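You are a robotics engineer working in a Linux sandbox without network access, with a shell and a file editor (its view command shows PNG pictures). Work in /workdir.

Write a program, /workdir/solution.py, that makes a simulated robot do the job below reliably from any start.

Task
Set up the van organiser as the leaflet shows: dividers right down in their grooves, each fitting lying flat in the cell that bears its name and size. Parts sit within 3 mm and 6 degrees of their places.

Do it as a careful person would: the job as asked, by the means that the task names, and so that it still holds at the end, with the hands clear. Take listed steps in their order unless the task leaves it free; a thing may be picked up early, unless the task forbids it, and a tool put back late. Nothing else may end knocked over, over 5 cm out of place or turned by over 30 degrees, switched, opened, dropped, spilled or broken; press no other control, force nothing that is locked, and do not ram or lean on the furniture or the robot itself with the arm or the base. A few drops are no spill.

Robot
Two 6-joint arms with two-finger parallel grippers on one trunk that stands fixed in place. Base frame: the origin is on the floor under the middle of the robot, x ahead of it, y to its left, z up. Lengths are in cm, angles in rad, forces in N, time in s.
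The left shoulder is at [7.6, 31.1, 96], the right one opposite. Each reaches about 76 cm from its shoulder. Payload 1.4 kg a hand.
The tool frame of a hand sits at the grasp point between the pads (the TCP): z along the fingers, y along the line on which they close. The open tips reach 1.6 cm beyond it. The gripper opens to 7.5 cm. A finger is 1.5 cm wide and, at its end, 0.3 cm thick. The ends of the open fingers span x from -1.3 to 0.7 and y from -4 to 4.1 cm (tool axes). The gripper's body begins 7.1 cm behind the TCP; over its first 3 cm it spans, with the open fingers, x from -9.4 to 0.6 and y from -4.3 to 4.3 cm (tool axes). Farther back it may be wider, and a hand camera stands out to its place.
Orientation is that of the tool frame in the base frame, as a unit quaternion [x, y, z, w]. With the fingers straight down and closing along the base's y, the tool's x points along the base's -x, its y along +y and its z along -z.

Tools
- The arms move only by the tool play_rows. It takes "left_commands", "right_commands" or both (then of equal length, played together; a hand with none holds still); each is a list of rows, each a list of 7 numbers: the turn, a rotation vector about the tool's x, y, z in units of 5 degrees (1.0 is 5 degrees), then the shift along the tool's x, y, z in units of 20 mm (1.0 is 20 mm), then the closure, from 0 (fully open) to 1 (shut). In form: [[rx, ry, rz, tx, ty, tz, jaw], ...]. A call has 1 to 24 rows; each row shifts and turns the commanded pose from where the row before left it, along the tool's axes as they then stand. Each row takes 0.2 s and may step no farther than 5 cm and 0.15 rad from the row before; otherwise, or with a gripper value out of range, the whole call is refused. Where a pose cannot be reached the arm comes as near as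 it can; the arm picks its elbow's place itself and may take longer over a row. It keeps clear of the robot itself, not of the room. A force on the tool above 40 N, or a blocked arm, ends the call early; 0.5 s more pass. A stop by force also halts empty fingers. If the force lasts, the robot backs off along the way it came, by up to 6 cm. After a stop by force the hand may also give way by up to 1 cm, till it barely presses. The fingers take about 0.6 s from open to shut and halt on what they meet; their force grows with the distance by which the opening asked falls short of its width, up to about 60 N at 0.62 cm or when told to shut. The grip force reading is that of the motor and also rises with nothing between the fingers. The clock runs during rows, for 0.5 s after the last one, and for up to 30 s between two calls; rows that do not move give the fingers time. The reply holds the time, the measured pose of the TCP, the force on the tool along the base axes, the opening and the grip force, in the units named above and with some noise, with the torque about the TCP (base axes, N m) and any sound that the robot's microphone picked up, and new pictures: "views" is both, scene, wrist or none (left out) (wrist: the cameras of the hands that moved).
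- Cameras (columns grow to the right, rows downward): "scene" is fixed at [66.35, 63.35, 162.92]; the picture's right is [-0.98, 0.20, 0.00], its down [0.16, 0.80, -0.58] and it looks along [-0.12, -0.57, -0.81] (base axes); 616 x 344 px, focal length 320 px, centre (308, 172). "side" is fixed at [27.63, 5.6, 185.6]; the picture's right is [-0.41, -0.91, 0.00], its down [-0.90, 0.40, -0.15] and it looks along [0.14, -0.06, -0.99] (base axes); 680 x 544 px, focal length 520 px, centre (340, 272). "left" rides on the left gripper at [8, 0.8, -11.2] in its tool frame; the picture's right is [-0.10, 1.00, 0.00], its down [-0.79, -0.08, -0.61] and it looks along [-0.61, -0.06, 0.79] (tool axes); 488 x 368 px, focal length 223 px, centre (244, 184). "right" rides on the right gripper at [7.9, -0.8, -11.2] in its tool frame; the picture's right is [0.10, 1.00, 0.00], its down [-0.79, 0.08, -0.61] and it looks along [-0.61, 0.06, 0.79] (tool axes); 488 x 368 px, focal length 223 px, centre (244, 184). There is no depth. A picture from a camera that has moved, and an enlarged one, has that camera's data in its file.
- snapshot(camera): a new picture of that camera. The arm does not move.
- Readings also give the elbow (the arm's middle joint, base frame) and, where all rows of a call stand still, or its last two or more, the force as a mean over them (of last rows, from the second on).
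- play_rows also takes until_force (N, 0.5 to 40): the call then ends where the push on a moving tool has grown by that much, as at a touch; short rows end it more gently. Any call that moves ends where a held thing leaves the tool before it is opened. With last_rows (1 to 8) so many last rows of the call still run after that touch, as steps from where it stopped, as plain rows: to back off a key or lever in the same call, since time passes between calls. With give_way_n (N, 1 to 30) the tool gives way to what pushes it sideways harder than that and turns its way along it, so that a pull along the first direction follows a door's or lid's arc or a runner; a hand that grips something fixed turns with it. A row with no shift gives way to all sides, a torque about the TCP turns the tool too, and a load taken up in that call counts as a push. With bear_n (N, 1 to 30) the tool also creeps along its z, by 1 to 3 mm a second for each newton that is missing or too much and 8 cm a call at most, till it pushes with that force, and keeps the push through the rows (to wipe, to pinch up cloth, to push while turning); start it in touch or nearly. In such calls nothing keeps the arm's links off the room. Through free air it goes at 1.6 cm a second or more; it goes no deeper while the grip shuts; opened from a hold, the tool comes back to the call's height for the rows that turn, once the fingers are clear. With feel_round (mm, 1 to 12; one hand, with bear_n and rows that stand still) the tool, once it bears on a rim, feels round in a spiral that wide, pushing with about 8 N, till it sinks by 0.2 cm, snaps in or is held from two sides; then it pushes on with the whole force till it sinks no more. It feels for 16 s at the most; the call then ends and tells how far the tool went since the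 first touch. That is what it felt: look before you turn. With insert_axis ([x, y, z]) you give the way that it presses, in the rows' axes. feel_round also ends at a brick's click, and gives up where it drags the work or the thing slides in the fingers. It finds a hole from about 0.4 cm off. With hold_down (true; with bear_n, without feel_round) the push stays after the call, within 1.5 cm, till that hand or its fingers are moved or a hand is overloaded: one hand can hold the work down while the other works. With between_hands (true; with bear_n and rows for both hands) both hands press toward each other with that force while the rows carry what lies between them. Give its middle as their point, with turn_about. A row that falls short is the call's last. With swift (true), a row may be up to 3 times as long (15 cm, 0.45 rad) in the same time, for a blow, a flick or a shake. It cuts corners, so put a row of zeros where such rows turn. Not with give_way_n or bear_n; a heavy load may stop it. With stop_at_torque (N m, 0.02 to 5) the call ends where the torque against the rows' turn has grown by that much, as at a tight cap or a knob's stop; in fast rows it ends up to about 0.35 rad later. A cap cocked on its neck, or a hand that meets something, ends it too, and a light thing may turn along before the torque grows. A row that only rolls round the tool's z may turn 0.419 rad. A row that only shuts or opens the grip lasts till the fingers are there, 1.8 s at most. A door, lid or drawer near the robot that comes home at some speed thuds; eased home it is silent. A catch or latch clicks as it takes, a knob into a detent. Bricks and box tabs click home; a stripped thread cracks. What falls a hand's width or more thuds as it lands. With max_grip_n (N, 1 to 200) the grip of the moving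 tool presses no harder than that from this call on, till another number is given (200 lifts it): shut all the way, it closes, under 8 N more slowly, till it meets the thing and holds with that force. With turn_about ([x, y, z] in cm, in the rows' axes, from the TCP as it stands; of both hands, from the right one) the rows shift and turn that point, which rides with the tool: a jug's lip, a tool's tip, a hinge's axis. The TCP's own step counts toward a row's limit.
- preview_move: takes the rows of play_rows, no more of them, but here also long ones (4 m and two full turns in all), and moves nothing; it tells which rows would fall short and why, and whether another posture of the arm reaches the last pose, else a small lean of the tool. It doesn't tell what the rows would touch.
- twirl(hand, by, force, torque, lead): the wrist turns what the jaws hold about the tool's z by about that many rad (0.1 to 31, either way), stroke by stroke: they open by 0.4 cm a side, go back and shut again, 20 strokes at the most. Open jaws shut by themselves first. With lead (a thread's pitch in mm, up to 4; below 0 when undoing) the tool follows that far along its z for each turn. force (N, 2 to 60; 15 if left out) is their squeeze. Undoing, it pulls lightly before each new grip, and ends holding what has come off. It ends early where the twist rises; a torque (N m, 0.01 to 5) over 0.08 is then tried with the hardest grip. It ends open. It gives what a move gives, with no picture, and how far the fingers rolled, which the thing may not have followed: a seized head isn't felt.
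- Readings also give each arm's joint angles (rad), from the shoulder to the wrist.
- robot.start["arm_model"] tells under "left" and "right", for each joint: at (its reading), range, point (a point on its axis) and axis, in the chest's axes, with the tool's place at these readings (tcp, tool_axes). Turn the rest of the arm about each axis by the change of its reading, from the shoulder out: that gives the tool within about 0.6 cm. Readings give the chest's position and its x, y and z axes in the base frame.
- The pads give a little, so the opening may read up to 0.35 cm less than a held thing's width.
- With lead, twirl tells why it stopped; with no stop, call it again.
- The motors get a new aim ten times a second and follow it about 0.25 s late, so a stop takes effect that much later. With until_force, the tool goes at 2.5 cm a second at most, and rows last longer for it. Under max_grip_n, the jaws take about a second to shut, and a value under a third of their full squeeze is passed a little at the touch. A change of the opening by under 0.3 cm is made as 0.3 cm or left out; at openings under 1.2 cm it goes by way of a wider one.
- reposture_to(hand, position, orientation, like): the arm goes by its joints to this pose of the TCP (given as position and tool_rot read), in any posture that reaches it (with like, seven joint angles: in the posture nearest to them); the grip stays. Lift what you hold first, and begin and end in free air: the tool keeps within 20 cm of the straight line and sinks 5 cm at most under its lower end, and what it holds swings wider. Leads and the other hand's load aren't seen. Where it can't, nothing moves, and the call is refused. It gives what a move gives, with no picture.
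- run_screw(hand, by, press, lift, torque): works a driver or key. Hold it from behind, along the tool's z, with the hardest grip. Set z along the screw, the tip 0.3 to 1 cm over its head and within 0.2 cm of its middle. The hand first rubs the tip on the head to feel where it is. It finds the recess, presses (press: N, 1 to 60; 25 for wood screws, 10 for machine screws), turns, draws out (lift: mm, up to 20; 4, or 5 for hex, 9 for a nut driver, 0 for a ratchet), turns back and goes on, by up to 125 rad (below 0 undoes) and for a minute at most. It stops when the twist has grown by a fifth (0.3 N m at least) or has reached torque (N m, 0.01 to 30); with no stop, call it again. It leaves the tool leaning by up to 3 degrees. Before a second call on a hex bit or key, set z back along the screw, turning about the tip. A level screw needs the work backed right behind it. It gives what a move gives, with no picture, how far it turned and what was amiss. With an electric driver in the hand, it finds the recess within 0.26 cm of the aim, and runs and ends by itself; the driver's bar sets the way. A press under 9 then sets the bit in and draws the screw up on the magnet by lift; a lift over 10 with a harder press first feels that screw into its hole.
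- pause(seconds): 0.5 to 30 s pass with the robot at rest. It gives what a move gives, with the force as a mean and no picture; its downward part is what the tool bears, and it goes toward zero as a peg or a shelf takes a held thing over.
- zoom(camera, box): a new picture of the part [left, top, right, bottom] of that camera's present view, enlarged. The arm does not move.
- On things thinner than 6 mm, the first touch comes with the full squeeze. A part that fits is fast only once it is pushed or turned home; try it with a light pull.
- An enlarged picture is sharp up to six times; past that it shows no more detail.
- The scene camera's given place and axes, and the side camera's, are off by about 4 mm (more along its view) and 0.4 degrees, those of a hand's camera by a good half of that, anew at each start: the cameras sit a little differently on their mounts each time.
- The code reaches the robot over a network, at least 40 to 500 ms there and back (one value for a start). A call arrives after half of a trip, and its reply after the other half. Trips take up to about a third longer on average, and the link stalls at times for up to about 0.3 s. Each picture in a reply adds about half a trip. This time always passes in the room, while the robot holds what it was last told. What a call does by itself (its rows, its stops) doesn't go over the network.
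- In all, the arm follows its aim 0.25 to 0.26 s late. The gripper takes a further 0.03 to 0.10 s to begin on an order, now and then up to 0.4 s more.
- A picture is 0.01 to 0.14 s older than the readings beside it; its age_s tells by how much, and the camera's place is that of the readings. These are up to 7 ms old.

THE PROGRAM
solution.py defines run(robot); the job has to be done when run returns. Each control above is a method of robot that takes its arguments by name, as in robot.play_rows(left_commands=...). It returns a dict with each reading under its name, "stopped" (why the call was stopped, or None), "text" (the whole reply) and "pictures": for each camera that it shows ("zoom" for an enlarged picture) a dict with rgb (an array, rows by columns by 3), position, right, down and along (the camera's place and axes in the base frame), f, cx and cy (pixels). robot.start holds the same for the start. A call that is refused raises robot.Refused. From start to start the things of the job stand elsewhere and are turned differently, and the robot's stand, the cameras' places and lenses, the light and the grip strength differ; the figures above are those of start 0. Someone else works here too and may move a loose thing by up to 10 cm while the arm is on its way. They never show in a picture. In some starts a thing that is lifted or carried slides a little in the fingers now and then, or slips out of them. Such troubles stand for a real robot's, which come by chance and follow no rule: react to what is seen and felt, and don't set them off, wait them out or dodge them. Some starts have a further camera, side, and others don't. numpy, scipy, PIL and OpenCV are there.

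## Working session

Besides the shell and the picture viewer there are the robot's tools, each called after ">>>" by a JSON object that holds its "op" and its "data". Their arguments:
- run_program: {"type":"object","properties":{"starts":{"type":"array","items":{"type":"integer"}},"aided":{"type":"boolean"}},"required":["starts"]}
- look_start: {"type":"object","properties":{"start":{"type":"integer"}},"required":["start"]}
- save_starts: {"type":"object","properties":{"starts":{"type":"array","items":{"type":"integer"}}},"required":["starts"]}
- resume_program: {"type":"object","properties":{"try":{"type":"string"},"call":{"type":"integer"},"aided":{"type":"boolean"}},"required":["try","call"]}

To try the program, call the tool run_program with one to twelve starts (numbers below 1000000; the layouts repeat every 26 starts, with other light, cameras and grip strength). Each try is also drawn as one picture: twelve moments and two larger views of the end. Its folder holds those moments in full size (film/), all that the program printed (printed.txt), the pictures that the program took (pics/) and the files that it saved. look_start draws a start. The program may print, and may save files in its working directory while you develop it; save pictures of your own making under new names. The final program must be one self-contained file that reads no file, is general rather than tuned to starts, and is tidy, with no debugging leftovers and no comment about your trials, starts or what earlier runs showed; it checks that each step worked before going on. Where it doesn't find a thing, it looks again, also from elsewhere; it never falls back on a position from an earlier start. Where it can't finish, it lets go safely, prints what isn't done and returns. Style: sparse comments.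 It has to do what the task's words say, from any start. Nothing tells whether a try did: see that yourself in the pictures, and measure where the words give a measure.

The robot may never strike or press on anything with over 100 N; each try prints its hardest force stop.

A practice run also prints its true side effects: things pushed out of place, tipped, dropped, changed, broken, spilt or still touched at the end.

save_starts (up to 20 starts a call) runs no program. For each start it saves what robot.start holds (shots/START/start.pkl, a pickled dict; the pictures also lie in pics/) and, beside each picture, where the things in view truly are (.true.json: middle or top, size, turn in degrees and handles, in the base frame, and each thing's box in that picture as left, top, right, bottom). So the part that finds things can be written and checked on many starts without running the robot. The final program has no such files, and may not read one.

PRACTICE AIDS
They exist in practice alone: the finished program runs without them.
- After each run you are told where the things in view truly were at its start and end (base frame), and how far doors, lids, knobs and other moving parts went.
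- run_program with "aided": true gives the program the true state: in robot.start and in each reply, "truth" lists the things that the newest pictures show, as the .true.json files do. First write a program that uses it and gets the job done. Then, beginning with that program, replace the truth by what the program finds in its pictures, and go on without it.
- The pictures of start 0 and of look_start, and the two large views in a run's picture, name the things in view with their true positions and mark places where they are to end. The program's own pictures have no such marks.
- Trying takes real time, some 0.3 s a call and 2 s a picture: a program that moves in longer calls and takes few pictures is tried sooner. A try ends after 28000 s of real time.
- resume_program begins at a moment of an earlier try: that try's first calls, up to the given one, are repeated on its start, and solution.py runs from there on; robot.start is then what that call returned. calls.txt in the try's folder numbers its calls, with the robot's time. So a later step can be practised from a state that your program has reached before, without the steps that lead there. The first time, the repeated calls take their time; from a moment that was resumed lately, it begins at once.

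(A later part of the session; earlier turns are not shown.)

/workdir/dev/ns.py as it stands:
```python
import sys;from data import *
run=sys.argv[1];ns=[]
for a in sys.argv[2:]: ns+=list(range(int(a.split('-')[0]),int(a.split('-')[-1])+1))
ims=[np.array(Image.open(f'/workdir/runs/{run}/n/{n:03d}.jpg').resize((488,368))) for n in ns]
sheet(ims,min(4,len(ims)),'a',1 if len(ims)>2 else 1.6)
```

>>> {"op": "run_program", "data": {"starts": [4,9], "aided": true}}

```text
start 4: the program crashed; ended at 4640 s after 2133 calls; force stops 0; side effects: van small cross on the floor; van small elbow is still touched; van divider is still touched; picture: runs/016_start4/film.png
truly, at the start (base frame, cm): large cross middle [41.9, -33.0, 74.5], turned -25.0 degrees; yellow divider middle [47.8, 37.0, 75.0], turned -90.0 degrees; large tee middle [54.3, -43.5, 74.5], turned 79.0 degrees; yellow divider middle [47.8, 33.6, 75.0], turned -90.0 degrees; large elbow middle [68.2, 23.8, 74.5], turned 106.0 degrees; yellow divider middle [47.8, 30.2, 75.0], turned -90.0 degrees; large coupling middle [46.5, -43.9, 74.5], turned -80.0 degrees; small coupling middle [65.9, 29.9, 74.2], turned 35.0 degrees; yellow divider middle [47.8, 26.8, 75.0], turned -90.0 degrees; small elbow middle [72.6, -37.7, 73.7], turned -6.0 degrees; yellow divider middle [47.8, 23.4, 75.0], turned -90.0 degrees; small tee middle [65.8, -39.5, 74.2], turned -82.0 degrees; yellow divider middle [47.8, 20.0, 75.0], turned -90.0 degrees; small cross middle [38.3, -12.2, 73.8], turned 136.0 degrees; van organiser middle [56.3, -3.0, 75.2], turned -90.0 degrees; organiser kit board middle [55.3, -3.0, 73.2], turned -90.0 degrees
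truly, at the end (base frame, cm): large cross middle [52.6, 15.1, 74.9], turned -178.0 degrees; yellow divider middle [42.3, 14.3, 75.4], turned -92.0 degrees; large tee middle [61.7, -1.8, 74.5], turned -89.0 degrees; yellow divider middle [42.0, 5.3, 75.4], turned -92.0 degrees; large elbow middle [61.2, -11.2, 74.5], turned -87.0 degrees; yellow divider middle [52.1, 8.0, 75.4], turned -92.0 degrees; large coupling middle [60.0, -19.3, 74.5], turned -1.0 degrees; small coupling middle [65.7, 31.0, 74.2], turned 35.0 degrees; yellow divider middle [47.6, 28.0, 75.0], turned -90.0 degrees; small elbow middle [43.0, 8.8, 77.9], turned 37.0 degrees; yellow divider middle [51.9, -1.0, 75.4], turned -92.0 degrees; small tee middle [50.9, -5.7, 74.6], turned -91.0 degrees; yellow divider middle [51.6, -10.0, 75.4], turned -92.0 degrees; small cross middle [28.7, -14.4, 1.0], turned -33.0 degrees; van organiser middle [46.9, 2.1, 75.2], turned -92.0 degrees; organiser kit board middle [54.9, -1.7, 73.2], turned -90.0 degrees
 <module>
  File "/workdir/src/h_job.py", line 263, in run
    job.work()
    ~~~~~~~~^^
  File "/workdir/src/h_job.py", line 248, in work
    if not sum(self.put(part) for part in self.parts):
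           ~~~^^^^^^^^^^^^^^^^^^^^^^^^^^^^^^^^^^^^^^^
  File "/workdir/src/h_job.py", line 248, in <genexpr>
    if not sum(self.put(part) for part in self.parts):
               ~~~~~~~~^^^^^^
  File "/workdir/src/h_job.py", line 235, in put
    self.shift(part)
    ~~~~~~~~~~^^^^^^
  File "/workdir/src/h_job.py", line 199, in shift
    self.place(part, move)
    ~~~~~~~~~~^^^^^^^^^^^^
  File "/workdir/src/h_job.py", line 157, in place
    (self.slot if part.kind == 'divider' else self.lay)(arm, part, place)
    ~~~~~~~~~~~~~~~~~~~~~~~~~~~~~~~~~~~~~~~~~~~~~~~~~~~^^^^^^^^^^^^^^^^^^
  File "/workdir/src/h_job.py", line 86, in lay
    self.check_grip(arm)
    ~~~~~~~~~~~~~~~^^^^^
  File "/workdir/src/h_job.py", line 75, in check_grip
    fits = [fit_part(part, part.pose, [view], others, *how, inv(arm.grip) @ flat(0, 0, 1.2)) for how in tries]
            ~~~~~~~~^^^^^^^^^^^^^^^^^^^^^^^^^^^^^^^^^^^^^^^^^^^^^^^^^^^^^^^^^^^^^^^^^^^^^^^^
  File "/workdir/src/e_find.py", line 140, in fit_part
    shift, sure = measure(view, part, uv, normal, kind, max(reach * scale, 1.5))
                  ~~~~~~~^^^^^^^^^^^^^^^^^^^^^^^^^^^^^^^^^^^^^^^^^^^^^^^^^^^^^^^
  File "/workdir/src/e_find.py", line 87, in by_colour
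    total = np.cumsum(profiles(part.colour(view), uv, normal, steps, 1.0), 1) / 12
                               ~~~~~~~~~~~^^^^^^
  File "/workdir/src/b_things.py", line 191, in colour
    return view.grey
           ^^^^^^^^^
    val = self.func(instance)
  File "/workdir/src/d_view.py", line 97, in grey
    outside, (wood, green, blue) = self.grounds
                                   ^^^^^^^^^^^^
    val = self.func(instance)
  File "/workdir/src/d_view.py", line 88, in grounds
    total = cv2.GaussianBlur(np.dstack([w * tint, w]), (0, 0), blur)
cv2.error: OpenCV(4.12.0) /io/opencv/modules/imgproc/src/smooth.dispatch.cpp:293: error: (-215:Assertion failed) ksize.width > 0 && ksize.width % 2 == 1 && ksize.height > 0 && ksize.height % 2 == 1 in function 'createGaussianKernels'

start 9: the program crashed; ended at 10207 s after 4624 calls; force stops 0; side effects: vent block was pushed out of place; manifold handle red was pushed out of place; manifold cap was pushed out of place; manifold cap was pushed out of place; picture: runs/016_start9/film.png
truly, at the start (base frame, cm): large cross middle [43.3, -29.2, 74.5], turned -40.0 degrees; yellow divider middle [47.8, 37.0, 75.0], turned -90.0 degrees; large tee middle [50.9, -40.7, 74.5], turned -155.0 degrees; yellow divider middle [47.8, 33.6, 75.0], turned -90.0 degrees; large elbow middle [61.1, 26.2, 74.5], turned 152.0 degrees; yellow divider middle [47.8, 30.2, 75.0], turned -90.0 degrees; large coupling middle [38.2, -39.2, 74.2], turned -159.0 degrees; small coupling middle [69.4, 31.2, 74.2], turned -3.0 degrees; yellow divider middle [47.8, 26.8, 75.0], turned -90.0 degrees; small elbow middle [65.6, -33.2, 74.2], turned -12.0 degrees; yellow divider middle [47.8, 23.4, 75.0], turned -90.0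 degrees; small tee middle [75.3, -33.2, 73.0], turned 12.0 degrees; yellow divider middle [47.8, 20.0, 75.0], turned -90.0 degrees; small cross middle [60.8, -41.7, 74.2], turned -179.0 degrees; blue thermometer middle [64.8, 47.4, 74.3], turned -90.0 degrees
truly, at the end (base frame, cm): large cross middle [68.4, 18.6, 74.9], turned 96.0 degrees; yellow divider middle [58.7, 14.8, 75.4], turned -84.0 degrees; large tee middle [69.6, 8.2, 74.9], turned -84.0 degrees; yellow divider middle [60.2, -0.2, 75.4], turned -84.0 degrees; large elbow middle [70.6, -0.7, 74.9], turned -85.0 degrees; yellow divider middle [48.9, 3.7, 73.3], turned 104.0 degrees; large coupling middle [70.9, -4.5, 74.9], turned -173.0 degrees; small coupling middle [77.6, 48.7, 74.2], turned -8.0 degrees; yellow divider middle [63.3, 43.3, 73.3], turned 3.0 degrees; small elbow middle [69.2, -24.8, 74.2], turned 40.0 degrees; yellow divider middle [59.1, 11.1, 74.9], turned 65.0 degrees; small tee middle [58.3, 18.2, 74.6], turned -120.0 degrees; yellow divider middle [59.5, 5.8, 75.4], turned -84.0 degrees; small cross middle [60.9, -6.0, 74.6], turned -85.0 degrees; van organiser middle [64.6, 6.3, 75.2], turned -84.0 degrees; organiser kit board middle [60.8, 15.7, 73.2], turned -95.0 degrees
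Traceback (most recent call last):
  File "/workdir/src/h_job.py", line 263, in run
    job.work()
    ~~~~~~~~^^
  File "/workdir/src/h_job.py", line 248, in work
    if not sum(self.put(part) for part in self.parts):
           ~~~^^^^^^^^^^^^^^^^^^^^^^^^^^^^^^^^^^^^^^^
  File "/workdir/src/h_job.py", line 248, in <genexpr>
    if not sum(self.put(part) for part in self.parts):
               ~~~~~~~~^^^^^^
  File "/workdir/src/h_job.py", line 235, in put
    self.shift(part)
    ~~~~~~~~~~^^^^^^
  File "/workdir/src/h_job.py", line 192, in shift
    move = plan_move(self.arms, part, self.tray @ part.target, self.solids(part), self.stages(part, direct), direct, avoid)
  File "/workdir/src/f_plan.py", line 38, in plan_move
    first = {arm: g.cost + avoid(arm, g) + grasp_costs(arm, g, part.pose, solids) for arm in arms}
                                           ~~~~~~~~~~~^^^^^^^^^^^^^^^^^^^^^^^^^^^
  File "/workdir/src/f_plan.py", line 10, in grasp_costs
    tools = pose @ grasps.pose
            ~~~~~^~~~~~~~~~~~~
ValueError: matmul: Input operand 0 does not have enough dimensions (has 0, gufunc core with signature (n?,k),(k,m?)->(n?,m?) requires 1)
```

```bash
cd /workdir/dev; grep -n "PUT\|TROUBLE\|STOP\|MOVED\|LOST\|rack\|ROUND" ../runs/016_start4/log.txt | cut -c1-150 | head -60
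```

```text
27:rack (np.float64(0.34673506406143373), np.float64(0.06076693379435495))
28:rack (np.float64(0.31264983188111223), np.float64(0.06509004887107787))
29:rack (np.float64(-0.09171765239341108), np.float64(1.2640614390127287))
30:rack (np.float64(-0.33548792042673886), np.float64(1.4655909973217247))
31:rack (np.float64(0.1691051465932922), np.float64(2.526840995128221))
32:rack (np.float64(0.18464655054291726), np.float64(2.719095950192379))
45:ROUND
51:PUT divider left 1.4 from [-8.6 23.1  1.8] to [-5.2  9.1  2.2] w 0.2 z [ 0.3  -0.   -0.96] 205.0
77:PUT divider right 0.3 from [-5.1  9.   2.3] to [  4.9 -12.    2.2] w 0.2 z [ 0.56 -0.   -0.83] 270.5
80:TROUBLE divider the divider has gone
86:PUT divider right 2.5 from [-5.1  8.9  2.2] to [  5.  -12.    2.2] w 0.2 z [ 0.73 -0.01 -0.69] 306.9
117:PUT divider left 2.1 from [-8.6 26.5  1.9] to [ 4.8 -2.8  2.2] w 0.2 z [ 0.71 -0.   -0.71] 402.4
227:PUT divider left 0.4 from [-8.6 33.3  1.9] to [4.7 5.8 2.2] w 0.2 z [ 0.62  0.   -0.79] 698.1
358:PUT divider left 0.2 from [-8.5 36.7  1.9] to [-5.3  2.5  2.2] w 0.2 z [ 0.44 -0.   -0.9 ] 1069.9
389:PUT divider left 0.1 from [-8.6 40.1  1.9] to [-5.4 11.5  2.2] w 0.2 z [ 0.24  0.   -0.97] 1155.4
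415:PUT divider left 0.1 from [-5.4 11.7  2.3] to [-5.5 11.5  2.2] w 0.2 z [ 0.3   0.07 -0.95] 1227.4
423:MOVED van organiser [-0.2 -0.4  2. ] -> [-0.7 -0.4  2. ] 0 -88.0
442:PUT divider left 0.1 from [-6.1 11.5  2.4] to [-6.1 11.3  2.2] w 0.2 z [ 0.23 -0.   -0.97] 1299.2
580:PUT cross 22 right 4.3 from [-14.5 -30.    1.3] to [-14.5  21.    1.3] w 2.596 z [ 0.19  0.38 -0.91] 1599.7
582:MOVED large cross [-14.4 -30.    1.3] -> [ -6.5 -29.1   1.3] 0 -22.0
584:TROUBLE cross 22 the cross 22 has gone
611:PUT cross 22 right 4.6 from [ -6.6 -29.2   1.3] to [ 3.8 11.5  1.7] w 2.596 z [ 0.42  0.68 -0.59] 1653.5
623:TROUBLE placing cross 22 the cross 22 does not go down
626:TROUBLE placing cross 22 the cross 22 has slid in the fingers
635:PUT cross 22 left 2.0 from [-14.6  20.1   1.3] to [ 3.8 11.5  1.7] w 2.596 z [ 0.42  0.13 -0.9 ] 1749.3
657:PUT divider right 1.7 from [ 4.2 -3.6  2.2] to [-6.3  8.3  2.2] w 0.2 z [ 0.62 -0.1  -0.77] 1811.7
664:LOST right clock: 1837.7
684:TROUBLE placing divider the divider has slipped out
685:TROUBLE divider the divider has slipped out
687:MOVED small coupling [ 9.6 32.9  1. ] -> [ 9.4 34.   1. ] 109 35.0
688:MOVED organiser kit board [-1.  0.  0.] -> [-1.4  1.3  0. ] 0 -90.0
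689:MOVED large elbow [11.9 26.8  1.3] -> [11.6 28.   1.3] 0 106.0
690:MOVED van organiser [-0.9 -0.5  2. ] -> [-9.   5.2  2.4] 2 -90.0
691:MOVED small elbow [ 16.3 -34.7   0.5] -> [ 15.8 -33.6   0.5] 21 -9.0
692:MOVED large tee [ -2.  -40.5   1.3] -> [ -2.5 -39.2   1.3] 0 79.0
693:MOVED small tee [  9.5 -36.5   1. ] -> [  9.  -35.3   1. ] 0 -82.0
694:MOVED large coupling [ -9.8 -40.9   1.3] -> [-10.3 -39.6   1.3] 0 -80.0
695:MOVED small cross [-18.   -9.2   0.6] -> [-21.1  -9.3  -0.2] 0 141.0
696:MOVED large cross [ 3.7 11.7  1.7] -> [-4.1 17.7  1.9] 2 -179.0
787:PUT divider left 1.5 from [-14.1   8.8   3. ] to [-6.3  8.2  2.2] w 0.2 z [ 0.34  0.32 -0.88] 1998.9
794:LOST left clock: 2015.9
814:TROUBLE divider the divider has slipped out
816:MOVED van organiser [-9.   5.2  2.4] -> [-8.5  4.6  2.4] 2 -90.0
817:MOVED large cross [-4.1 17.7  1.9] -> [-3.3 17.5  1.9] 2 -177.0
940:PUT tee 22 right 5.1 from [ -0.7 -40.8   1.2] to [-11.5 -29.7   1.3] w 2.596 z [ 0.41 -0.08 -0.91] 2231.4
943:TROUBLE tee 22 the tee 22 has gone
991:PUT divider right 1.5 from [-13.6  17.3   3. ] to [-5.9 -0.7  2.2] w 0.2 z [ 0.33  0.35 -0.88] 2350.8
998:TROUBLE divider the divider was missed
1131:PUT tee 22 right 5.0 from [ -1.  -39.6   1.4] to [-15.2 -32.1   1.3] w 2.596 z [ 0.08  0.17 -0.98] 2674.5
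1146:PUT tee 22 right 2.7 from [-15.7 -32.    1.4] to [2.8 1.1 1.7] w 2.596 z [ 0.31  0.5  -0.81] 2735.0
1163:PUT tee 22 right 4.3 from [3.5 1.1 1.2] to [2.8 1.1 1.7] w 2.596 z [ 0.72 -0.01 -0.69] 2802.3
1168:TROUBLE tee 22 the tee 22 has gone
1174:PUT tee 22 left 4.6 from [3.5 1.1 1.2] to [2.8 1.1 1.7] w 2.596 z [ 0.73 -0.02 -0.69] 2828.9
1180:TROUBLE tee 22 the hand met something
1186:PUT tee 22 right 6.3 from [3.3 1.2 1.3] to [2.8 1.1 1.7] w 2.596 z [ 0.15  0.57 -0.81] 2871.0
1192:TROUBLE tee 22 the hand met something
1194:MOVED van organiser [-8.5  5.   2.4] -> [-7.5  5.2  2. ] 0 -89.0
1195:MOVED large tee [4.6 1.  1.3] -> [5.4 1.2 1.3] 0 -89.0
1196:MOVED small cross [-21.1  -9.4  -0.2] -> [-27.6 -11.4 -72.2] 180 -33.0
1197:MOVED large cross [-3.1 17.9  1.9] -> [-2.5 18.2  1.7] 0 -176.0
```

```bash
cd /workdir/dev; grep -n "PUT\|TROUBLE\|STOP\|MOVED\|LOST\|rack\|ROUND" ../runs/016_start9/log.txt | cut -c1-150 | head -40
```

```text
27:rack (np.float64(0.16341276780063835), np.float64(2.646288325685723))
28:rack (np.float64(0.13562555636143236), np.float64(2.6875834659390345))
29:rack (np.float64(-0.024231225962683334), np.float64(2.6549172127698726))
30:rack (np.float64(-0.04431870715942608), np.float64(2.242193796438215))
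31:rack (np.float64(0.16929406152001666), np.float64(2.5716073143977587))
32:rack (np.float64(0.184963444771589), np.float64(2.4258535332018827))
45:PUT coupling 22 right 3.0 from [-18.2 -36.2   1. ] to [-14.5 -37.    1.3] w 2.596 z [ 0.22  0.06 -0.97] 171.4
59:ROUND
109:PUT divider left 1.4 from [-8.6 40.1  1.8] to [-5.   9.   2.2] w 0.2 z [ 0.25  0.   -0.97] 324.1
208:PUT divider left 1.4 from [-8.5 29.9  1.8] to [-5.   9.   2.2] w 0.2 z [ 0.24 -0.   -0.97] 528.0
224:TROUBLE placing divider the divider is not in its groove
234:TROUBLE placing divider the divider is not in its groove
244:TROUBLE placing divider the divider is not in its groove
254:TROUBLE placing divider the divider is not in its groove
264:TROUBLE placing divider the divider is not in its groove
274:TROUBLE placing divider the divider is not in its groove
284:TROUBLE placing divider the divider is not in its groove
285:TROUBLE divider the divider could not be set down
384:PUT divider left 1.0 from [-8.6 26.5  1.9] to [ 5.1 -2.9  2.2] w 0.2 z [ 0.72 -0.   -0.7 ] 974.5
387:TROUBLE divider the divider has gone
393:PUT divider left 2.0 from [-8.5 26.7  1.9] to [-5.1  9.1  2.2] w 0.2 z [ 0.17 -0.17 -0.97] 996.4
396:TROUBLE divider the divider has gone
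402:PUT divider left 4.2 from [-8.6 26.7  1.9] to [-5.   9.1  2.2] w 0.2 z [ 0.44 -0.16 -0.89] 1013.1
418:TROUBLE placing divider the divider is not in its groove
428:TROUBLE placing divider the divider is not in its groove
438:TROUBLE placing divider the divider is not in its groove
448:TROUBLE placing divider the divider is not in its groove
458:TROUBLE placing divider the divider is not in its groove
468:TROUBLE placing divider the divider is not in its groove
478:TROUBLE placing divider the divider is not in its groove
479:TROUBLE divider the divider could not be set down
591:TROUBLE divider the hands cannot get at the divider
597:TROUBLE divider the hands cannot get at the divider
603:TROUBLE divider the hands cannot get at the divider
609:TROUBLE divider the hands cannot get at the divider
615:TROUBLE divider the hands cannot get at the divider
718:PUT divider left 0.5 from [-8.5 23.1  1.8] to [5.  5.9 2.2] w 0.2 z [ 0.61 -0.15 -0.78] 1760.4
749:PUT divider left 0.4 from [-8.5 36.7  2. ] to [-5.1 -6.1  2.2] w 0.2 z [ 0.61  0.   -0.79] 1853.0
839:PUT divider left 0.2 from [-8.4 33.5  1.8] to [-5.1  2.9  2.2] w 0.2 z [ 0.37  0.03 -0.93] 2072.0
960:PUT cross 22 right 4.0 from [-13.  -26.2   1.3] to [-14.5  21.    1.3] w 2.596 z [ 0.34  0.39 -0.85] 2372.4
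```

```bash
cd /workdir/runs; for r in 014_start4 014_start9 016_start4 016_start9; do echo $r; ls -l --time-style=full-iso $r/n | awk 'NR==2||NR==30||NR==60{print $7,$9} END{print $7,$9}'; ls $r/pics | wc -l; done; du -sh . ; df -h /workdir | tail -1; sed -n 45,135p 016_start4/log.txt | cut -c1-170
```

```text
014_start4
04:35:55.245404657 001.jpg
04:41:09.608931849 029.jpg
04:45:18.129051884 059.jpg
04:50:26.532770734 107.jpg
484
014_start9
04:35:44.121030905 001.jpg
04:40:21.958717879 029.jpg
04:43:39.377585962 059.jpg
04:47:41.393057121 103.jpg
468
016_start4
05:03:02.136491786 001.jpg
05:07:24.384703325 029.jpg
05:15:39.541037592 059.jpg
05:58:11.357100942 243.jpg
1676
016_start9
05:02:54.655286852 001.jpg
05:09:21.741739340 029.jpg
05:20:27.861128993 059.jpg
07:14:40.062660053 464.jpg
3816
3.2G	.
/dev/vda        252G  4.8G   77G   6% /
ROUND
      look left [ 1.66 -0.11 -0.22] [ 84  87 159 185]
      look left [-0.12 -1.28 -0.17] [146 146 212 212]
    3 inspect divider 0.87 d [-0.8  0.6  0.5 -0.2  0.8 -0. ] ERR [-0.8  0.6  0.5] yaw -0.0 tilt 1/0
    4 inspect divider 0.87 d [-0.8  0.6  0.5 -0.2  0.8 -0. ] ERR [-0.8  0.6  0.5] yaw -0.0 tilt 1/0
    off divider [-135.58  349.8    -3.53] 0.839
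PUT divider left 1.4 from [-8.6 23.1  1.8] to [-5.2  9.1  2.2] w 0.2 z [ 0.3  -0.   -0.96] 205.0
      look left [-2.77  0.69  0.93] [199 216 285 314]
    5 home divider 0.75 d [ 1.1  0.   0.7  0.   0.1 -0. ] ERR [0.3 0.6 1.2] yaw -0.0 tilt 1/0
      look left [0.01 0.1  0.22] [146 171 205 239]
    6 home divider 0.71 d [-0.2  0.1 -0.1  0.2 -0.1 -0.1] ERR [0.1 0.7 1.1] yaw -0.1 tilt 1/0
    at [ 1.   0.2  0.4  0.3  0.3 -0.1]
    shut 0.13 0.2 [ 0.6  0.1  0.3  0.3  0.2 -0.1]
      look left [1.07 0.79 0.07] [322 331 445 476]
      look right [ 0.18 -1.7  -0.22] [213 235 286 351]
    7 grip divider 0.42 d [ 0.7  0.  -0.2  0.  -0.9  0. ] ERR [-1.4  1.2 -0.1] yaw -0.3 tilt 1/1 tray [-0.5  1.7] 0.1/0
      look left [-1.01  1.32 -0.18] [282 298 423 445]
      look right [ 0.9  -0.7   0.43] [201 205 279 320]
    8 grip divider 0.71 d [-0.3  0.1 -0.2  0.   0.  -0. ] ERR [-1.3  1.2  0.3] yaw 0.2 tilt 5/4 tray [-0.7  1.4] 0.1/0
    slot 0.4 [-0.8  1.1 -0.5] [-0.1 -0.1  0.3] [1.5, -1.3, 3.2] ERR [-1.   2.  -0.5] yaw -0.1 tilt 5/5 tray [-0.7  1.4] 0.1/0
    slot 0.42 [ 1.5 -0.1 -1.1] [-0.1  0.   0.1] [1.1, 0.4, -3.4] ERR [-0.9  1.   0.7] yaw 0.0 tilt 5/5 tray [-0.7  1.4] 0.1/0
    slot 1.3 [ 1.5 -0.2 -1. ] [ 0.3 -0.5 -0. ] [4.4, -1.8, 2.2] ERR [-1.6  1.  -0.6] yaw 0.1 tilt 5/6 tray [-0.7  1.4] 0.1/0
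    slot 2.3 [ 1.1 -1.2  0. ] [-0.  -0.9  0.3] [-13.2, 6.4, 0.9] ERR [-1.6  0.8 -0.4] yaw -0.1 tilt 1/1 tray [-0.7  1.4] 0.1/0
      look left [-0.81  1.73  0.34] [240 249 369 385]
      look right [-0.42 -1.11 -0.22] [145 148 222 262]
    9 grip divider 0.64 d [ 2.   0.   0.2 -0.  -0.  -0. ] ERR [0.1 0.9 0.1] yaw -0.1 tilt 1/1 tray [-0.1  1. ] 0.2/0
    ends [ 0.26 -0.73 13.39  0.25 -1.24 14.83]
      look left [0.03 1.85 0.09] [362 379 480 500]
      look left [ 1.77 -1.69 -0.59] [340 340 397 397]
    10 inspect divider 0.58 d [ 1.8 -0.5  1.3 -0.4 -0.3  0.3] ERR [0.3 1.  1.3] yaw 0.3 tilt 1/0 tray [-2.   0.5] 0.0/0
    11 inspect divider 0.58 d [ 1.8 -0.5  1.3 -0.4 -0.3  0.3] ERR [0.3 1.  1.3] yaw 0.3 tilt 1/0 tray [-2.   0.5] 0.0/0
    off divider [-99.21 209.55   1.26] 0.588
PUT divider right 0.3 from [-5.1  9.   2.3] to [  4.9 -12.    2.2] w 0.2 z [ 0.56 -0.   -0.83] 270.5
      look right [-2.21 -0.95  0.08] [238 252 338 369]
    12 home divider 0.30 d [-0.   0.1 -0.   0.  -0.  -0.1] ERR [2.9 2.1 1.2] yaw 0.2 tilt 1/0 tray [0.7 1.5] 0.0/0
TROUBLE divider the divider has gone
      look right [ 2.04  1.46 -0.28] [315 315 403 403]
      look right [-1.   -0.44 -0.57] [168 170 252 257]
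    13 inspect divider 0.61 d [-1.5  0.  -1.1  0.3 -0.3 -0.6] ERR [0.3 0.2 0.2] yaw -0.3 tilt 1/0 tray [-0.3 -0.2] 0.1/0
    14 inspect divider 0.61 d [-1.5  0.  -1.1  0.3 -0.3 -0.6] ERR [0.3 0.2 0.2] yaw -0.3 tilt 1/0 tray [-0.3 -0.2] 0.1/0
    off divider [-100.75  209.54    0.15] 0.716
PUT divider right 2.5 from [-5.1  8.9  2.2] to [  5.  -12.    2.2] w 0.2 z [ 0.73 -0.01 -0.69] 306.9
      look right [-1.13 -1.88 -0.24] [127 128 197 239]
    15 home divider 0.88 d [-0.3  0.5 -0.7 -0.1  0.1  0.5] ERR [ 1.7  2.9 -0.5] yaw 0.2 tilt 1/0 tray [1.3 1.9] 0.1/0
      look right [-0.1  -0.12  0.46] [ 60  62 140 190]
    16 home divider 0.77 d [-0.   0.4 -0.1 -0.1  0.   0.1] ERR [ 1.7  3.1 -0.6] yaw 0.4 tilt 1/0 tray [1.5 1.8] 0.1/0
    at [ 0.5 -0.8 -0.2 -0.1 -0.4 -0.2]
    shut 0.17 0.2 [-0.1 -0.3 -0.  -0.2 -0.5 -0.1]
      look right [-0.17  1.02 -0.19] [110 111 185 189]
      look left [ 3.05  1.69 -0.24] [268 276 336 384]
    17 grip divider 0.66 d [-2.9 -0.   1.1 -0.   0.4 -0. ] ERR [-1.2 -0.2  0.5] yaw -0.6 tilt 1/1 tray [-1.  -0.7] 0.7/1
      look right [-3.07 -1.5   0.17] [ 68  69 140 150]
      look left [2.58 1.2  0.3 ] [258 275 326 383]
    18 grip divider 0.67 d [ 0.5 -0.  -0.2 -0.  -0.2  0. ] ERR [-1.3  0.  -0.1] yaw -0.6 tilt 5/5 tray [-0.9 -0.5] 0.6/1
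    slot 0.4 [-1.1 -0.   0.7] [-0.5  0.2  0.1] [-7.1, -3.2, 2.2] ERR [0.2 1.2 0.5] yaw -0.0 tilt 5/5 tray [-0.9 -0.5] 0.6/1
    slot 0.42 [ 0.4 -0.7  0.8] [-0.   0.   0.1] [11.6, 2.4, -3.4] ERR [-0.6  0.3  0.5] yaw -0.4 tilt 5/5 tray [-0.9 -0.5] 0.6/1
    slot 1.3 [1.4 0.5 1.1] [-0.  -0.3  0.1] [2.2, -0.9, 4.6] ERR [-1.3  0.4 -0.6] yaw -0.4 tilt 5/6 tray [-0.9 -0.5] 0.6/1
    slot 2.3 [1.9 0.8 1.2] [ 0.5 -0.8 -0.2] [-13.2, -2.4, 4.0] ERR [-0.4 -0.2  0.7] yaw -0.6 tilt 1/1 tray [-0.9 -0.5] 0.6/1
      look right [-2.55 -0.98  0.15] [ 41  41  97 121]
      look left [2.41 1.29 0.15] [221 233 290 341]
    19 grip divider 0.67 d [-0.3 -0.   0.2 -0.   0.2  0. ] ERR [-1.2  0.3  0.8] yaw -0.6 tilt 1/1 tray [-1.2 -0.6] 0.7/1
    ends [-0.72  1.43 14.38 -0.72  1.   15.29]
      look right [-2.2  -0.51  0.03] [127 127 200 202]
      look right [ 0.75 -0.97  0.45] [348 348 438 438]
    20 inspect divider 0.59 d [ 0.1 -0.5  1.3  0.1  0.7  0. ] ERR [0.3 0.1 1.3] yaw -0.3 tilt 1/0 tray [0.3 1. ] 0.7/1
    21 inspect divider 0.59 d [ 0.1 -0.5  1.3  0.1  0.7  0. ] ERR [0.3 0.1 1.3] yaw -0.3 tilt 1/0 tray [0.3 1. ] 0.7/1
    off divider [ 0.09 -0.46  1.31] 0.705
      look left [2.15 0.77 1.05] [ 45  45 125 127]
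      look left [-1.1  -1.74 -0.04] [ 99  99 155 155]
    22 inspect divider 0.74 d [-1.   1.4  1.  -0.2  0.8 -0. ] ERR [-1.   1.4  1. ] yaw -0.0 tilt 1/0
    23 inspect divider 0.74 d [-1.   1.4  1.  -0.2  0.8 -0. ] ERR [-1.   1.4  1. ] yaw -0.0 tilt 1/0
    off divider [-131.42  294.36   -2.97] 1.055
PUT divider left 2.1 from [-8.6 26.5  1.9] to [ 4.8 -2.8  2.2] w 0.2 z [ 0.71 -0.   -0.71] 402.4
      look left no tray [  0   0 101 130]
    24 home divider 0.57 d [ 0.4 -0.4  1.   0.3 -0.1 -0.1] ERR [-0.6  1.   2.1] yaw -0.1 tilt 1/0
      look left no tray [  0   0 102 125]
    25 home divider 0.71 d [-0.1  0.  -0.2 -0.1 -0.2  0.1] ERR [-0.7  1.   1.8] yaw -0.0 tilt 1/0
    at [-1.3  0.5 -0.3  0.1 -0.4 -0. ]
    shut 0.13 0.2 [-0.9  0.6 -0.5  0.1 -0.4 -0. ]
      look left [-1.12  2.29 -0.44] [125 125 211 218]
      look right [-1.46 -1.66 -0.33] [364 370 503 535]
    26 grip divider 0.84 d [ 3.2 -0.  -0.4  0.  -0.5  0. ] ERR [1.  0.2 0.6] yaw -0.3 tilt 1/1 tray [0.5 1.2] 0.8/1
      look left [ 1.44  0.93 -0.66] [ 79  79 121 168]
      look right [-1.82 -0.12 -0.62] [277 278 393 443]
    27 grip divider 0.78 d [ 1.  -0.  -0.6 -0.  -0.  -0. ] ERR [ 1.3  1.  -0.2] yaw 0.1 tilt 4/4 tray [1.7 0.9] 0.7/1
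    slot 0.4 [ 1.  -0.3 -0.2] [ 0.2 -0.2 -0.2] [5.8, -4.2, -1.2] ERR [ 0.7  2.3 -1.1] yaw 0.7 tilt 5/5 tray [0.7 2.9] 0.7/1
    slot 0.42 [ 1.8 -1.3  3.9] [-0.   0.3  0.1] [-4.0, 5.2, -2.1] ERR [1.5 1.1 0.4] yaw -0.4 tilt 5/5 tray [1.7 2.9] 0.7/1
    slot 1.3 [ 2.  -1.5  2.6] [ 0.3 -0.3 -0.4] [10.3, -8.7, -2.1] ERR [ 0.9  1.1 -1.2] yaw -0.3 tilt 5/6 tray [1.7 2.9] 0.7/1
    slot 2.3 [ 2.  -2.2  5.2] [ 0.3 -0.8 -0.3] [-14.8, 12.5, 1.4] ERR [ 1.3  1.4 -0.3] yaw -0.3 tilt 1/1 tray [1.7 3.9] 0.7/1
      look left [1.31 2.93 0.5 ] [ 89  89 139 176]
      look right [-0.78 -0.21  0.27] [271 274 387 435]
```

```bash
cd /workdir/dev; python3 ns.py 016_start4 3 4 7 8 9 10 11 12 17 19 20 21
```

```text
(no output)
```

View /workdir/view/a.png

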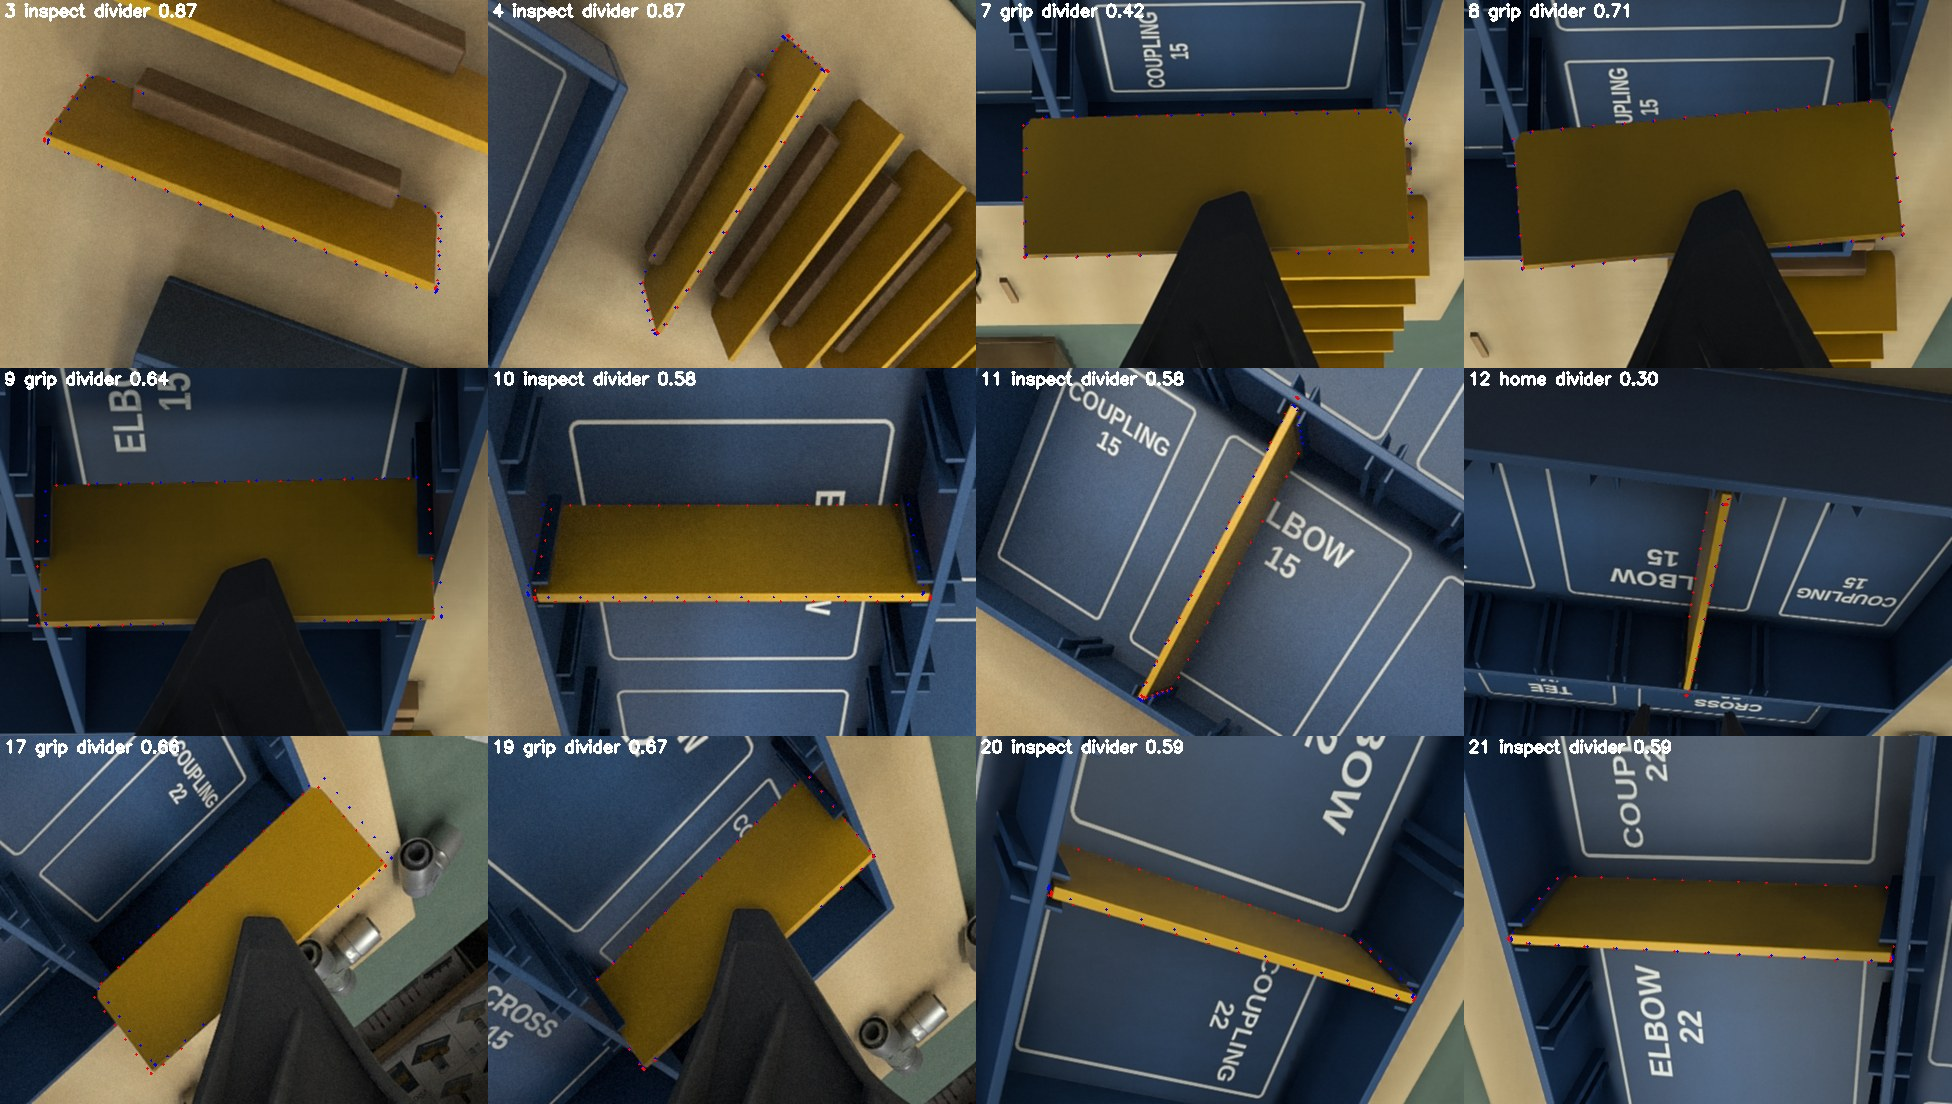

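```bash
cd /workdir/dev; sed -n 109,150p ../runs/016_start9/log.txt | grep -v cover| cut -c1-170; echo ...; sed -n 196,235p ../runs/016_start9/log.txt | cut -c1-170; echo; sed -n 648,686p ../runs/016_start4/log.txt | cut -c1-200
```

```text
PUT divider left 1.4 from [-8.6 40.1  1.8] to [-5.   9.   2.2] w 0.2 z [ 0.25  0.   -0.97] 324.1
      look left no tray [ 29  46 100 118]
    10 home divider 0.53 d [ 0.7  0.8  0.7  0.  -0.1 -0. ] ERR [-0.2  1.6  0.9] yaw -0.2 tilt 0/0
      look left no tray [18 24 57 82]
    11 home divider 0.54 d [0.6 0.3 0.3 0.2 0.2 0.2] ERR [0.4 2.  1.2] yaw 0.1 tilt 0/0
    at [-0.1  0.1 -0.6  0.   0.1  0.1]
    shut 0.14 0.2 [ 0.   0.1 -0.3  0.1  0.1  0.1]
      look left [-0.37  0.55  0.33] [316 326 458 475]
      look right [ 0.43 -1.73 -0.27] [232 233 304 347]
    12 grip divider 0.56 d [ 0.2  0.  -1.1  0.   0.5  0. ] ERR [-0.5 -0.2  0.8] yaw -0.1 tilt 1/1 tray [-0.7  0.9] -0.0/0
      look left [-1.33  1.28 -0.36] [284 301 412 447]
      look right [0.72 0.3  0.49] [198 201 280 315]
    13 grip divider 0.67 d [ 0.1  0.  -0.8  0.  -0.1 -0. ] ERR [ 0.4 -0.  -0.9] yaw 0.1 tilt 5/5 tray [ 0.1 -0.5] -0.0/0
    slot 0.4 [-0.4  0.3 -0.8] [-0.  -0.   0.2] [-6.3, 3.8, 1.0] ERR [ 0.4 -0.4 -0.9] yaw -0.2 tilt 5/5 tray [ 0.1 -0.5] -0.0/0
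    slot 0.42 [ 0.8  0.7 -0.8] [0.  0.  0.1] [-1.2, 2.9, -4.6] ERR [-0.5  0.1 -0.1] yaw -0.1 tilt 5/5 tray [ 0.1 -0.5] -0.0/0
    slot 1.3 [1.2 0.1 2.6] [ 0.1 -0.1  0. ] [2.4, 1.0, 3.4] ERR [-0.8 -0.4 -1.3] yaw -0.1 tilt 5/5 tray [ 0.1 -0.5] -0.0/0
    slot 2.3 [ 1.   0.4 -0.1] [-0.2 -0.6  0.3] [-15.1, 6.7, 0.3] ERR [-0.6 -0.4 -0.8] yaw -0.3 tilt 1/1 tray [ 0.1 -0.5] -0.0/0
      look left [-0.17  0.18  0.4 ] [255 267 372 403]
      look right [ 0.63 -0.38  0.01] [146 147 244 261]
    14 grip divider 0.64 d [ 0.1  0.   0.6  0.  -0.   0. ] ERR [-0.5 -0.5  0.3] yaw -0.3 tilt 1/1 tray [-0.8  0.1] 0.0/0
    ends [ 0.06 -0.18 13.82  0.06 -0.72 14.71]
      look left [-1.61  0.17 -0.42] [364 384 458 507]
      look left [ 2.18 -0.32 -0.17] [408 410 451 456]
    15 inspect divider 0.41 d [ 0.   0.5  0.4 -0.1 -0.6  0.3] ERR [-1.   0.7  0.4] yaw 0.4 tilt 1/0 tray [-1.3  0.3] 0.1/0
    16 inspect divider 0.41 d [ 0.   0.5  0.4 -0.1 -0.6  0.3] ERR [-1.   0.7  0.4] yaw 0.4 tilt 1/0 tray [-1.3  0.3] 0.1/0
      look left [-1.73 -0.31 -0.33] [561 570 698 708]
      look left [0.17 0.24 0.46] [342 375 496 537]
      look left [-0.74  1.07 -0.06] [296 312 386 442]
      look left [0.54 0.56 0.08] [363 375 450 502]
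      look left [ 1.09 -0.53 -0.69] [315 353 322 451]
    stray divider [-9.  33.   0.8] 0.706 [-9.42 28.68  3.72]
...
    stray divider [-7.   9.   2.6] 0.044 [-5.36  8.75  1.73]
    stray divider [-2.   9.   2.6] 0.057 [-4.69  8.79  1.98]
    stray divider [-4.  33.5  2. ] 0.34 [-10.01  33.36   2.08]
    stray divider [-7.   9.   2.6] 0.039 [-5.33  8.78  1.89]
    stray divider [-2.   9.   2.6] 0.044 [-4.6   8.74  1.97]
    stray divider [-4.5 30.   2. ] -0.116 [-8.18 30.02  2.91]
    stray divider [-21.  -57.   -0.4] 0.0 [-25.13 -58.11   0.68]
      look left no tray [11 11 68 74]
      look left no tray [14 14 54 54]
    19 inspect divider 0.75 d [ 8.3 -1.2 -6.7 12.9 -0.1 -0.4] ERR [0.  1.1 0.5] yaw 0.2 tilt 0/0
    20 inspect divider 0.75 d [ 8.3 -1.2 -6.7 12.9 -0.1 -0.4] ERR [0.  1.1 0.5] yaw 0.2 tilt 0/0
    off divider [-135.78  418.92   -3.54] 0.31
PUT divider left 1.4 from [-8.5 29.9  1.8] to [-5.   9.   2.2] w 0.2 z [ 0.24 -0.   -0.97] 528.0
      look left [-1.77  0.62  1.28] [110 156 192 249]
    21 home divider 0.74 d [ 1.2 -0.5  0.5  0.3  0.3 -0.4] ERR [1.3 0.7 0.9] yaw -0.2 tilt 0/0
      look left [-0.11  0.59 -0.07] [ 74 119 120 182]
    22 home divider 0.72 d [-0.4  0.2 -0.4 -0.1  0.   0.2] ERR [0.9 0.9 0.5] yaw 0.0 tilt 0/0
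    at [-0.5 -0.4 -0.9  0.1 -0.1  0. ]
    shut 0.14 0.2 [-0.5 -0.3 -0.7  0.1 -0.1  0. ]
      look left [ 1.6  -0.03  0.13] [329 342 467 489]
      look right [ 0.42 -0.54 -0.07] [167 235 246 352]
    23 grip divider 0.56 d [-0.5  0.  -0.1  0.  -0.2  0. ] ERR [-0.4  0.9  0.1] yaw -0.5 tilt 0/1 tray [-0.2  0.3] -0.0/0
      look left [-0.48  0.45 -0.13] [286 302 413 448]
      look right [ 0.71 -0.78 -0.11] [144 205 225 322]
    24 grip divider 0.66 d [-0.5  0.   0.4  0.   0.1  0. ] ERR [-0.9  0.1  0.6] yaw 0.0 tilt 4/5 tray [-0.5  0.8] -0.1/0
    slot 0.4 [-0.4  0.1  2.2] [ 0.2 -0.6 -0.1] [9.6, -4.8, 8.3] ERR [-0.3  1.1 -1.4] yaw -0.0 tilt 6/6 tray [-0.5  0.8] -0.1/0
    slot 0.42 [ 1.9 -1.1  2.3] [ 0.5 -0.7 -0.1] [7.8, -2.2, 6.8] ERR [-1.3 -0.1 -1.3] yaw -0.1 tilt 6/6 tray [-0.5  0.8] -0.1/0
    slot 1.3 [ 2.5 -0.9 10.4] [ 0.4 -0.7 -0.1] [2.8, 0.5, 8.9] ERR [-1.3  0.1 -2. ] yaw -0.1 tilt 6/6 tray [-0.5  0.8] -0.1/0
TROUBLE placing divider the divider is not in its groove
      look left [-0.91  1.41  0.22] [325 339 473 492]
      look right [ 0.14 -1.19 -0.35] [116 179 185 283]
    25 grip divider 0.59 d [ 0.6  0.  -0.1  0.   0.1  0. ] ERR [-0.  -0.1  0.6] yaw -0.3 tilt 0/1 tray [-0.   0.6] 0.1/0
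      look left [-0.52  0.7  -0.18] [280 296 412 440]
      look right [ 0.19 -0.24  0.23] [ 88 149 161 253]
    26 grip divider 0.68 d [-0.6  0.   0.1  0.   0.1  0. ] ERR [-0.2  0.7  0.1] yaw 0.3 tilt 5/5 tray [-0.1  0.8] 0.1/0
    slot 0.4 [ 1.5 -1.5  4. ] [ 0.2 -0.4  0.2] [-10.9, 6.5, 2.1] ERR [-0.1 -0.9  0.3] yaw -0.2 tilt 5/6 tray [-0.1  0.8] 0.1/0
    slot 0.42 [ 4.  -1.2  3.5] [ 0.5 -1.5 -0.5] [10.4, -4.6, 2.3] ERR [-1.3 -0.  -0.5] yaw 0.3 tilt 7/7 tray [-0.1  0.8] 0.1/0
    slot 1.3 [ 4.9 -2.4 12.3] [ 0.5 -1.2 -0.3] [-12.1, 8.5, 3.3] ERR [-0.9 -1.3 -0.7] yaw 0.2 tilt 6/6 tray [-0.1  0.8] 0.1/0
TROUBLE placing divider the divider is not in its groove
      look left [-0.67  1.36  0.27] [314 330 459 481]

    97 inspect cross 22 0.86 d [-0.5  1.1 -0.5 -0.1  0.   0.4] ERR [ 0.1  0.2 -0.5] yaw -0.5 tilt 0/0 tray [-1.  -0.1] 2.1/2
    off cross 22 [-0.46  1.05 -0.51] 0.423
      look right no tray 
    98 inspect tee 22 0.91 d [-1.9 -2.8 -0.7  0.1 -0.1 -1.3] ERR [ 0.6 -0.7 -0.7] yaw 0.3 tilt 0/0
    off tee 22 [ -74.79 -414.98   -4.65] 167.188
      look right [-0.18  0.24  0.09] [339 391 458 510]
      look right [-0.64 -0.4  -0.32] [153 201 257 305]
    99 inspect divider 0.64 d [-8.8 -1.4 -0.4  2.1 -0.9  1.5] ERR [-0.5 -1.9  0.1] yaw 0.3 tilt 9/0 tray [-0.4 -0. ] 2.2/2
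    100 inspect divider 0.64 d [-8.8 -1.4 -0.4  2.1 -0.9  1.5] ERR [-0.5 -1.9  0.1] yaw 0.3 tilt 9/0 tray [-0.4 -0. ] 2.2/2
PUT divider right 1.7 from [ 4.2 -3.6  2.2] to [-6.3  8.3  2.2] w 0.2 z [ 0.62 -0.1  -0.77] 1811.7
      look right [-0.5  -0.32 -0.04] [102 142 168 236]
    101 home divider 0.77 d [-0.2  0.3 -0.4  0.1  0.1  0.1] ERR [-0.5 -1.6 -0.3] yaw 0.7 tilt 9/0 tray [-0.4 -0.2] 2.5/2
      look right [-0.22  0.91 -0.17] [ 89 124 165 205]
    102 home divider 0.81 d [ 0.   0.3  0.   0.  -0.   0.2] ERR [-0.2 -1.7 -0.3] yaw 0.7 tilt 9/0 tray [ 0.  -0.4] 2.3/2
    at [ 0.4 -0.1  0.1  0.3 -0.3 -0.3]
    shut 0.26 0.2 [-0.8  0.2  0.8  0.1 -0.6  0.8]
LOST right clock: 1837.7
left_position: [22.61, 47.53, 100.16]
left_tool_rot: [-0.003, 1.0, 0.002, 0.005]
left_wrist_force: [3.6, 2.5, 0.8]
left_torque: [0.17, -0.05, -0.07]
left_gripper_width: 0.0
left_grip_force: 27.8
left_joint angles: [-0.698, 0.0, 0.0, 1.738, 1.393, 1.567, -0.691]
left_elbow: [7.49, 31.29, 122.41]
right_position: [50.49, -0.6, 80.57]
right_tool_rot: [0.029, 0.949, -0.073, 0.304]
right_wrist_force: [12.4, 1.3, -4.3]
right_torque: [-0.09, -0.06, 0.06]
right_gripper_width: 0.13
right_grip_force: 57.0
right_joint angles: [0.693, 0.941, 0.0, 1.203, 0.597, 2.08, 0.648]
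right_elbow: [24.01, -15.1, 111.62]
right joints allow a turn about the tool's z of: [1.222, -2.793]
chest position: [-0.01, -0.02, 96.0]
chest axes: [[1.0, 0.0, -0.0001], [0.0, 1.0, 0.0002], [0.0001, -0.0002, 1.0]]
TROUBLE placing divider the divider has slipped out
TROUBLE divider the divider has slipped out
      look right no tray [103 373 103 428]
```

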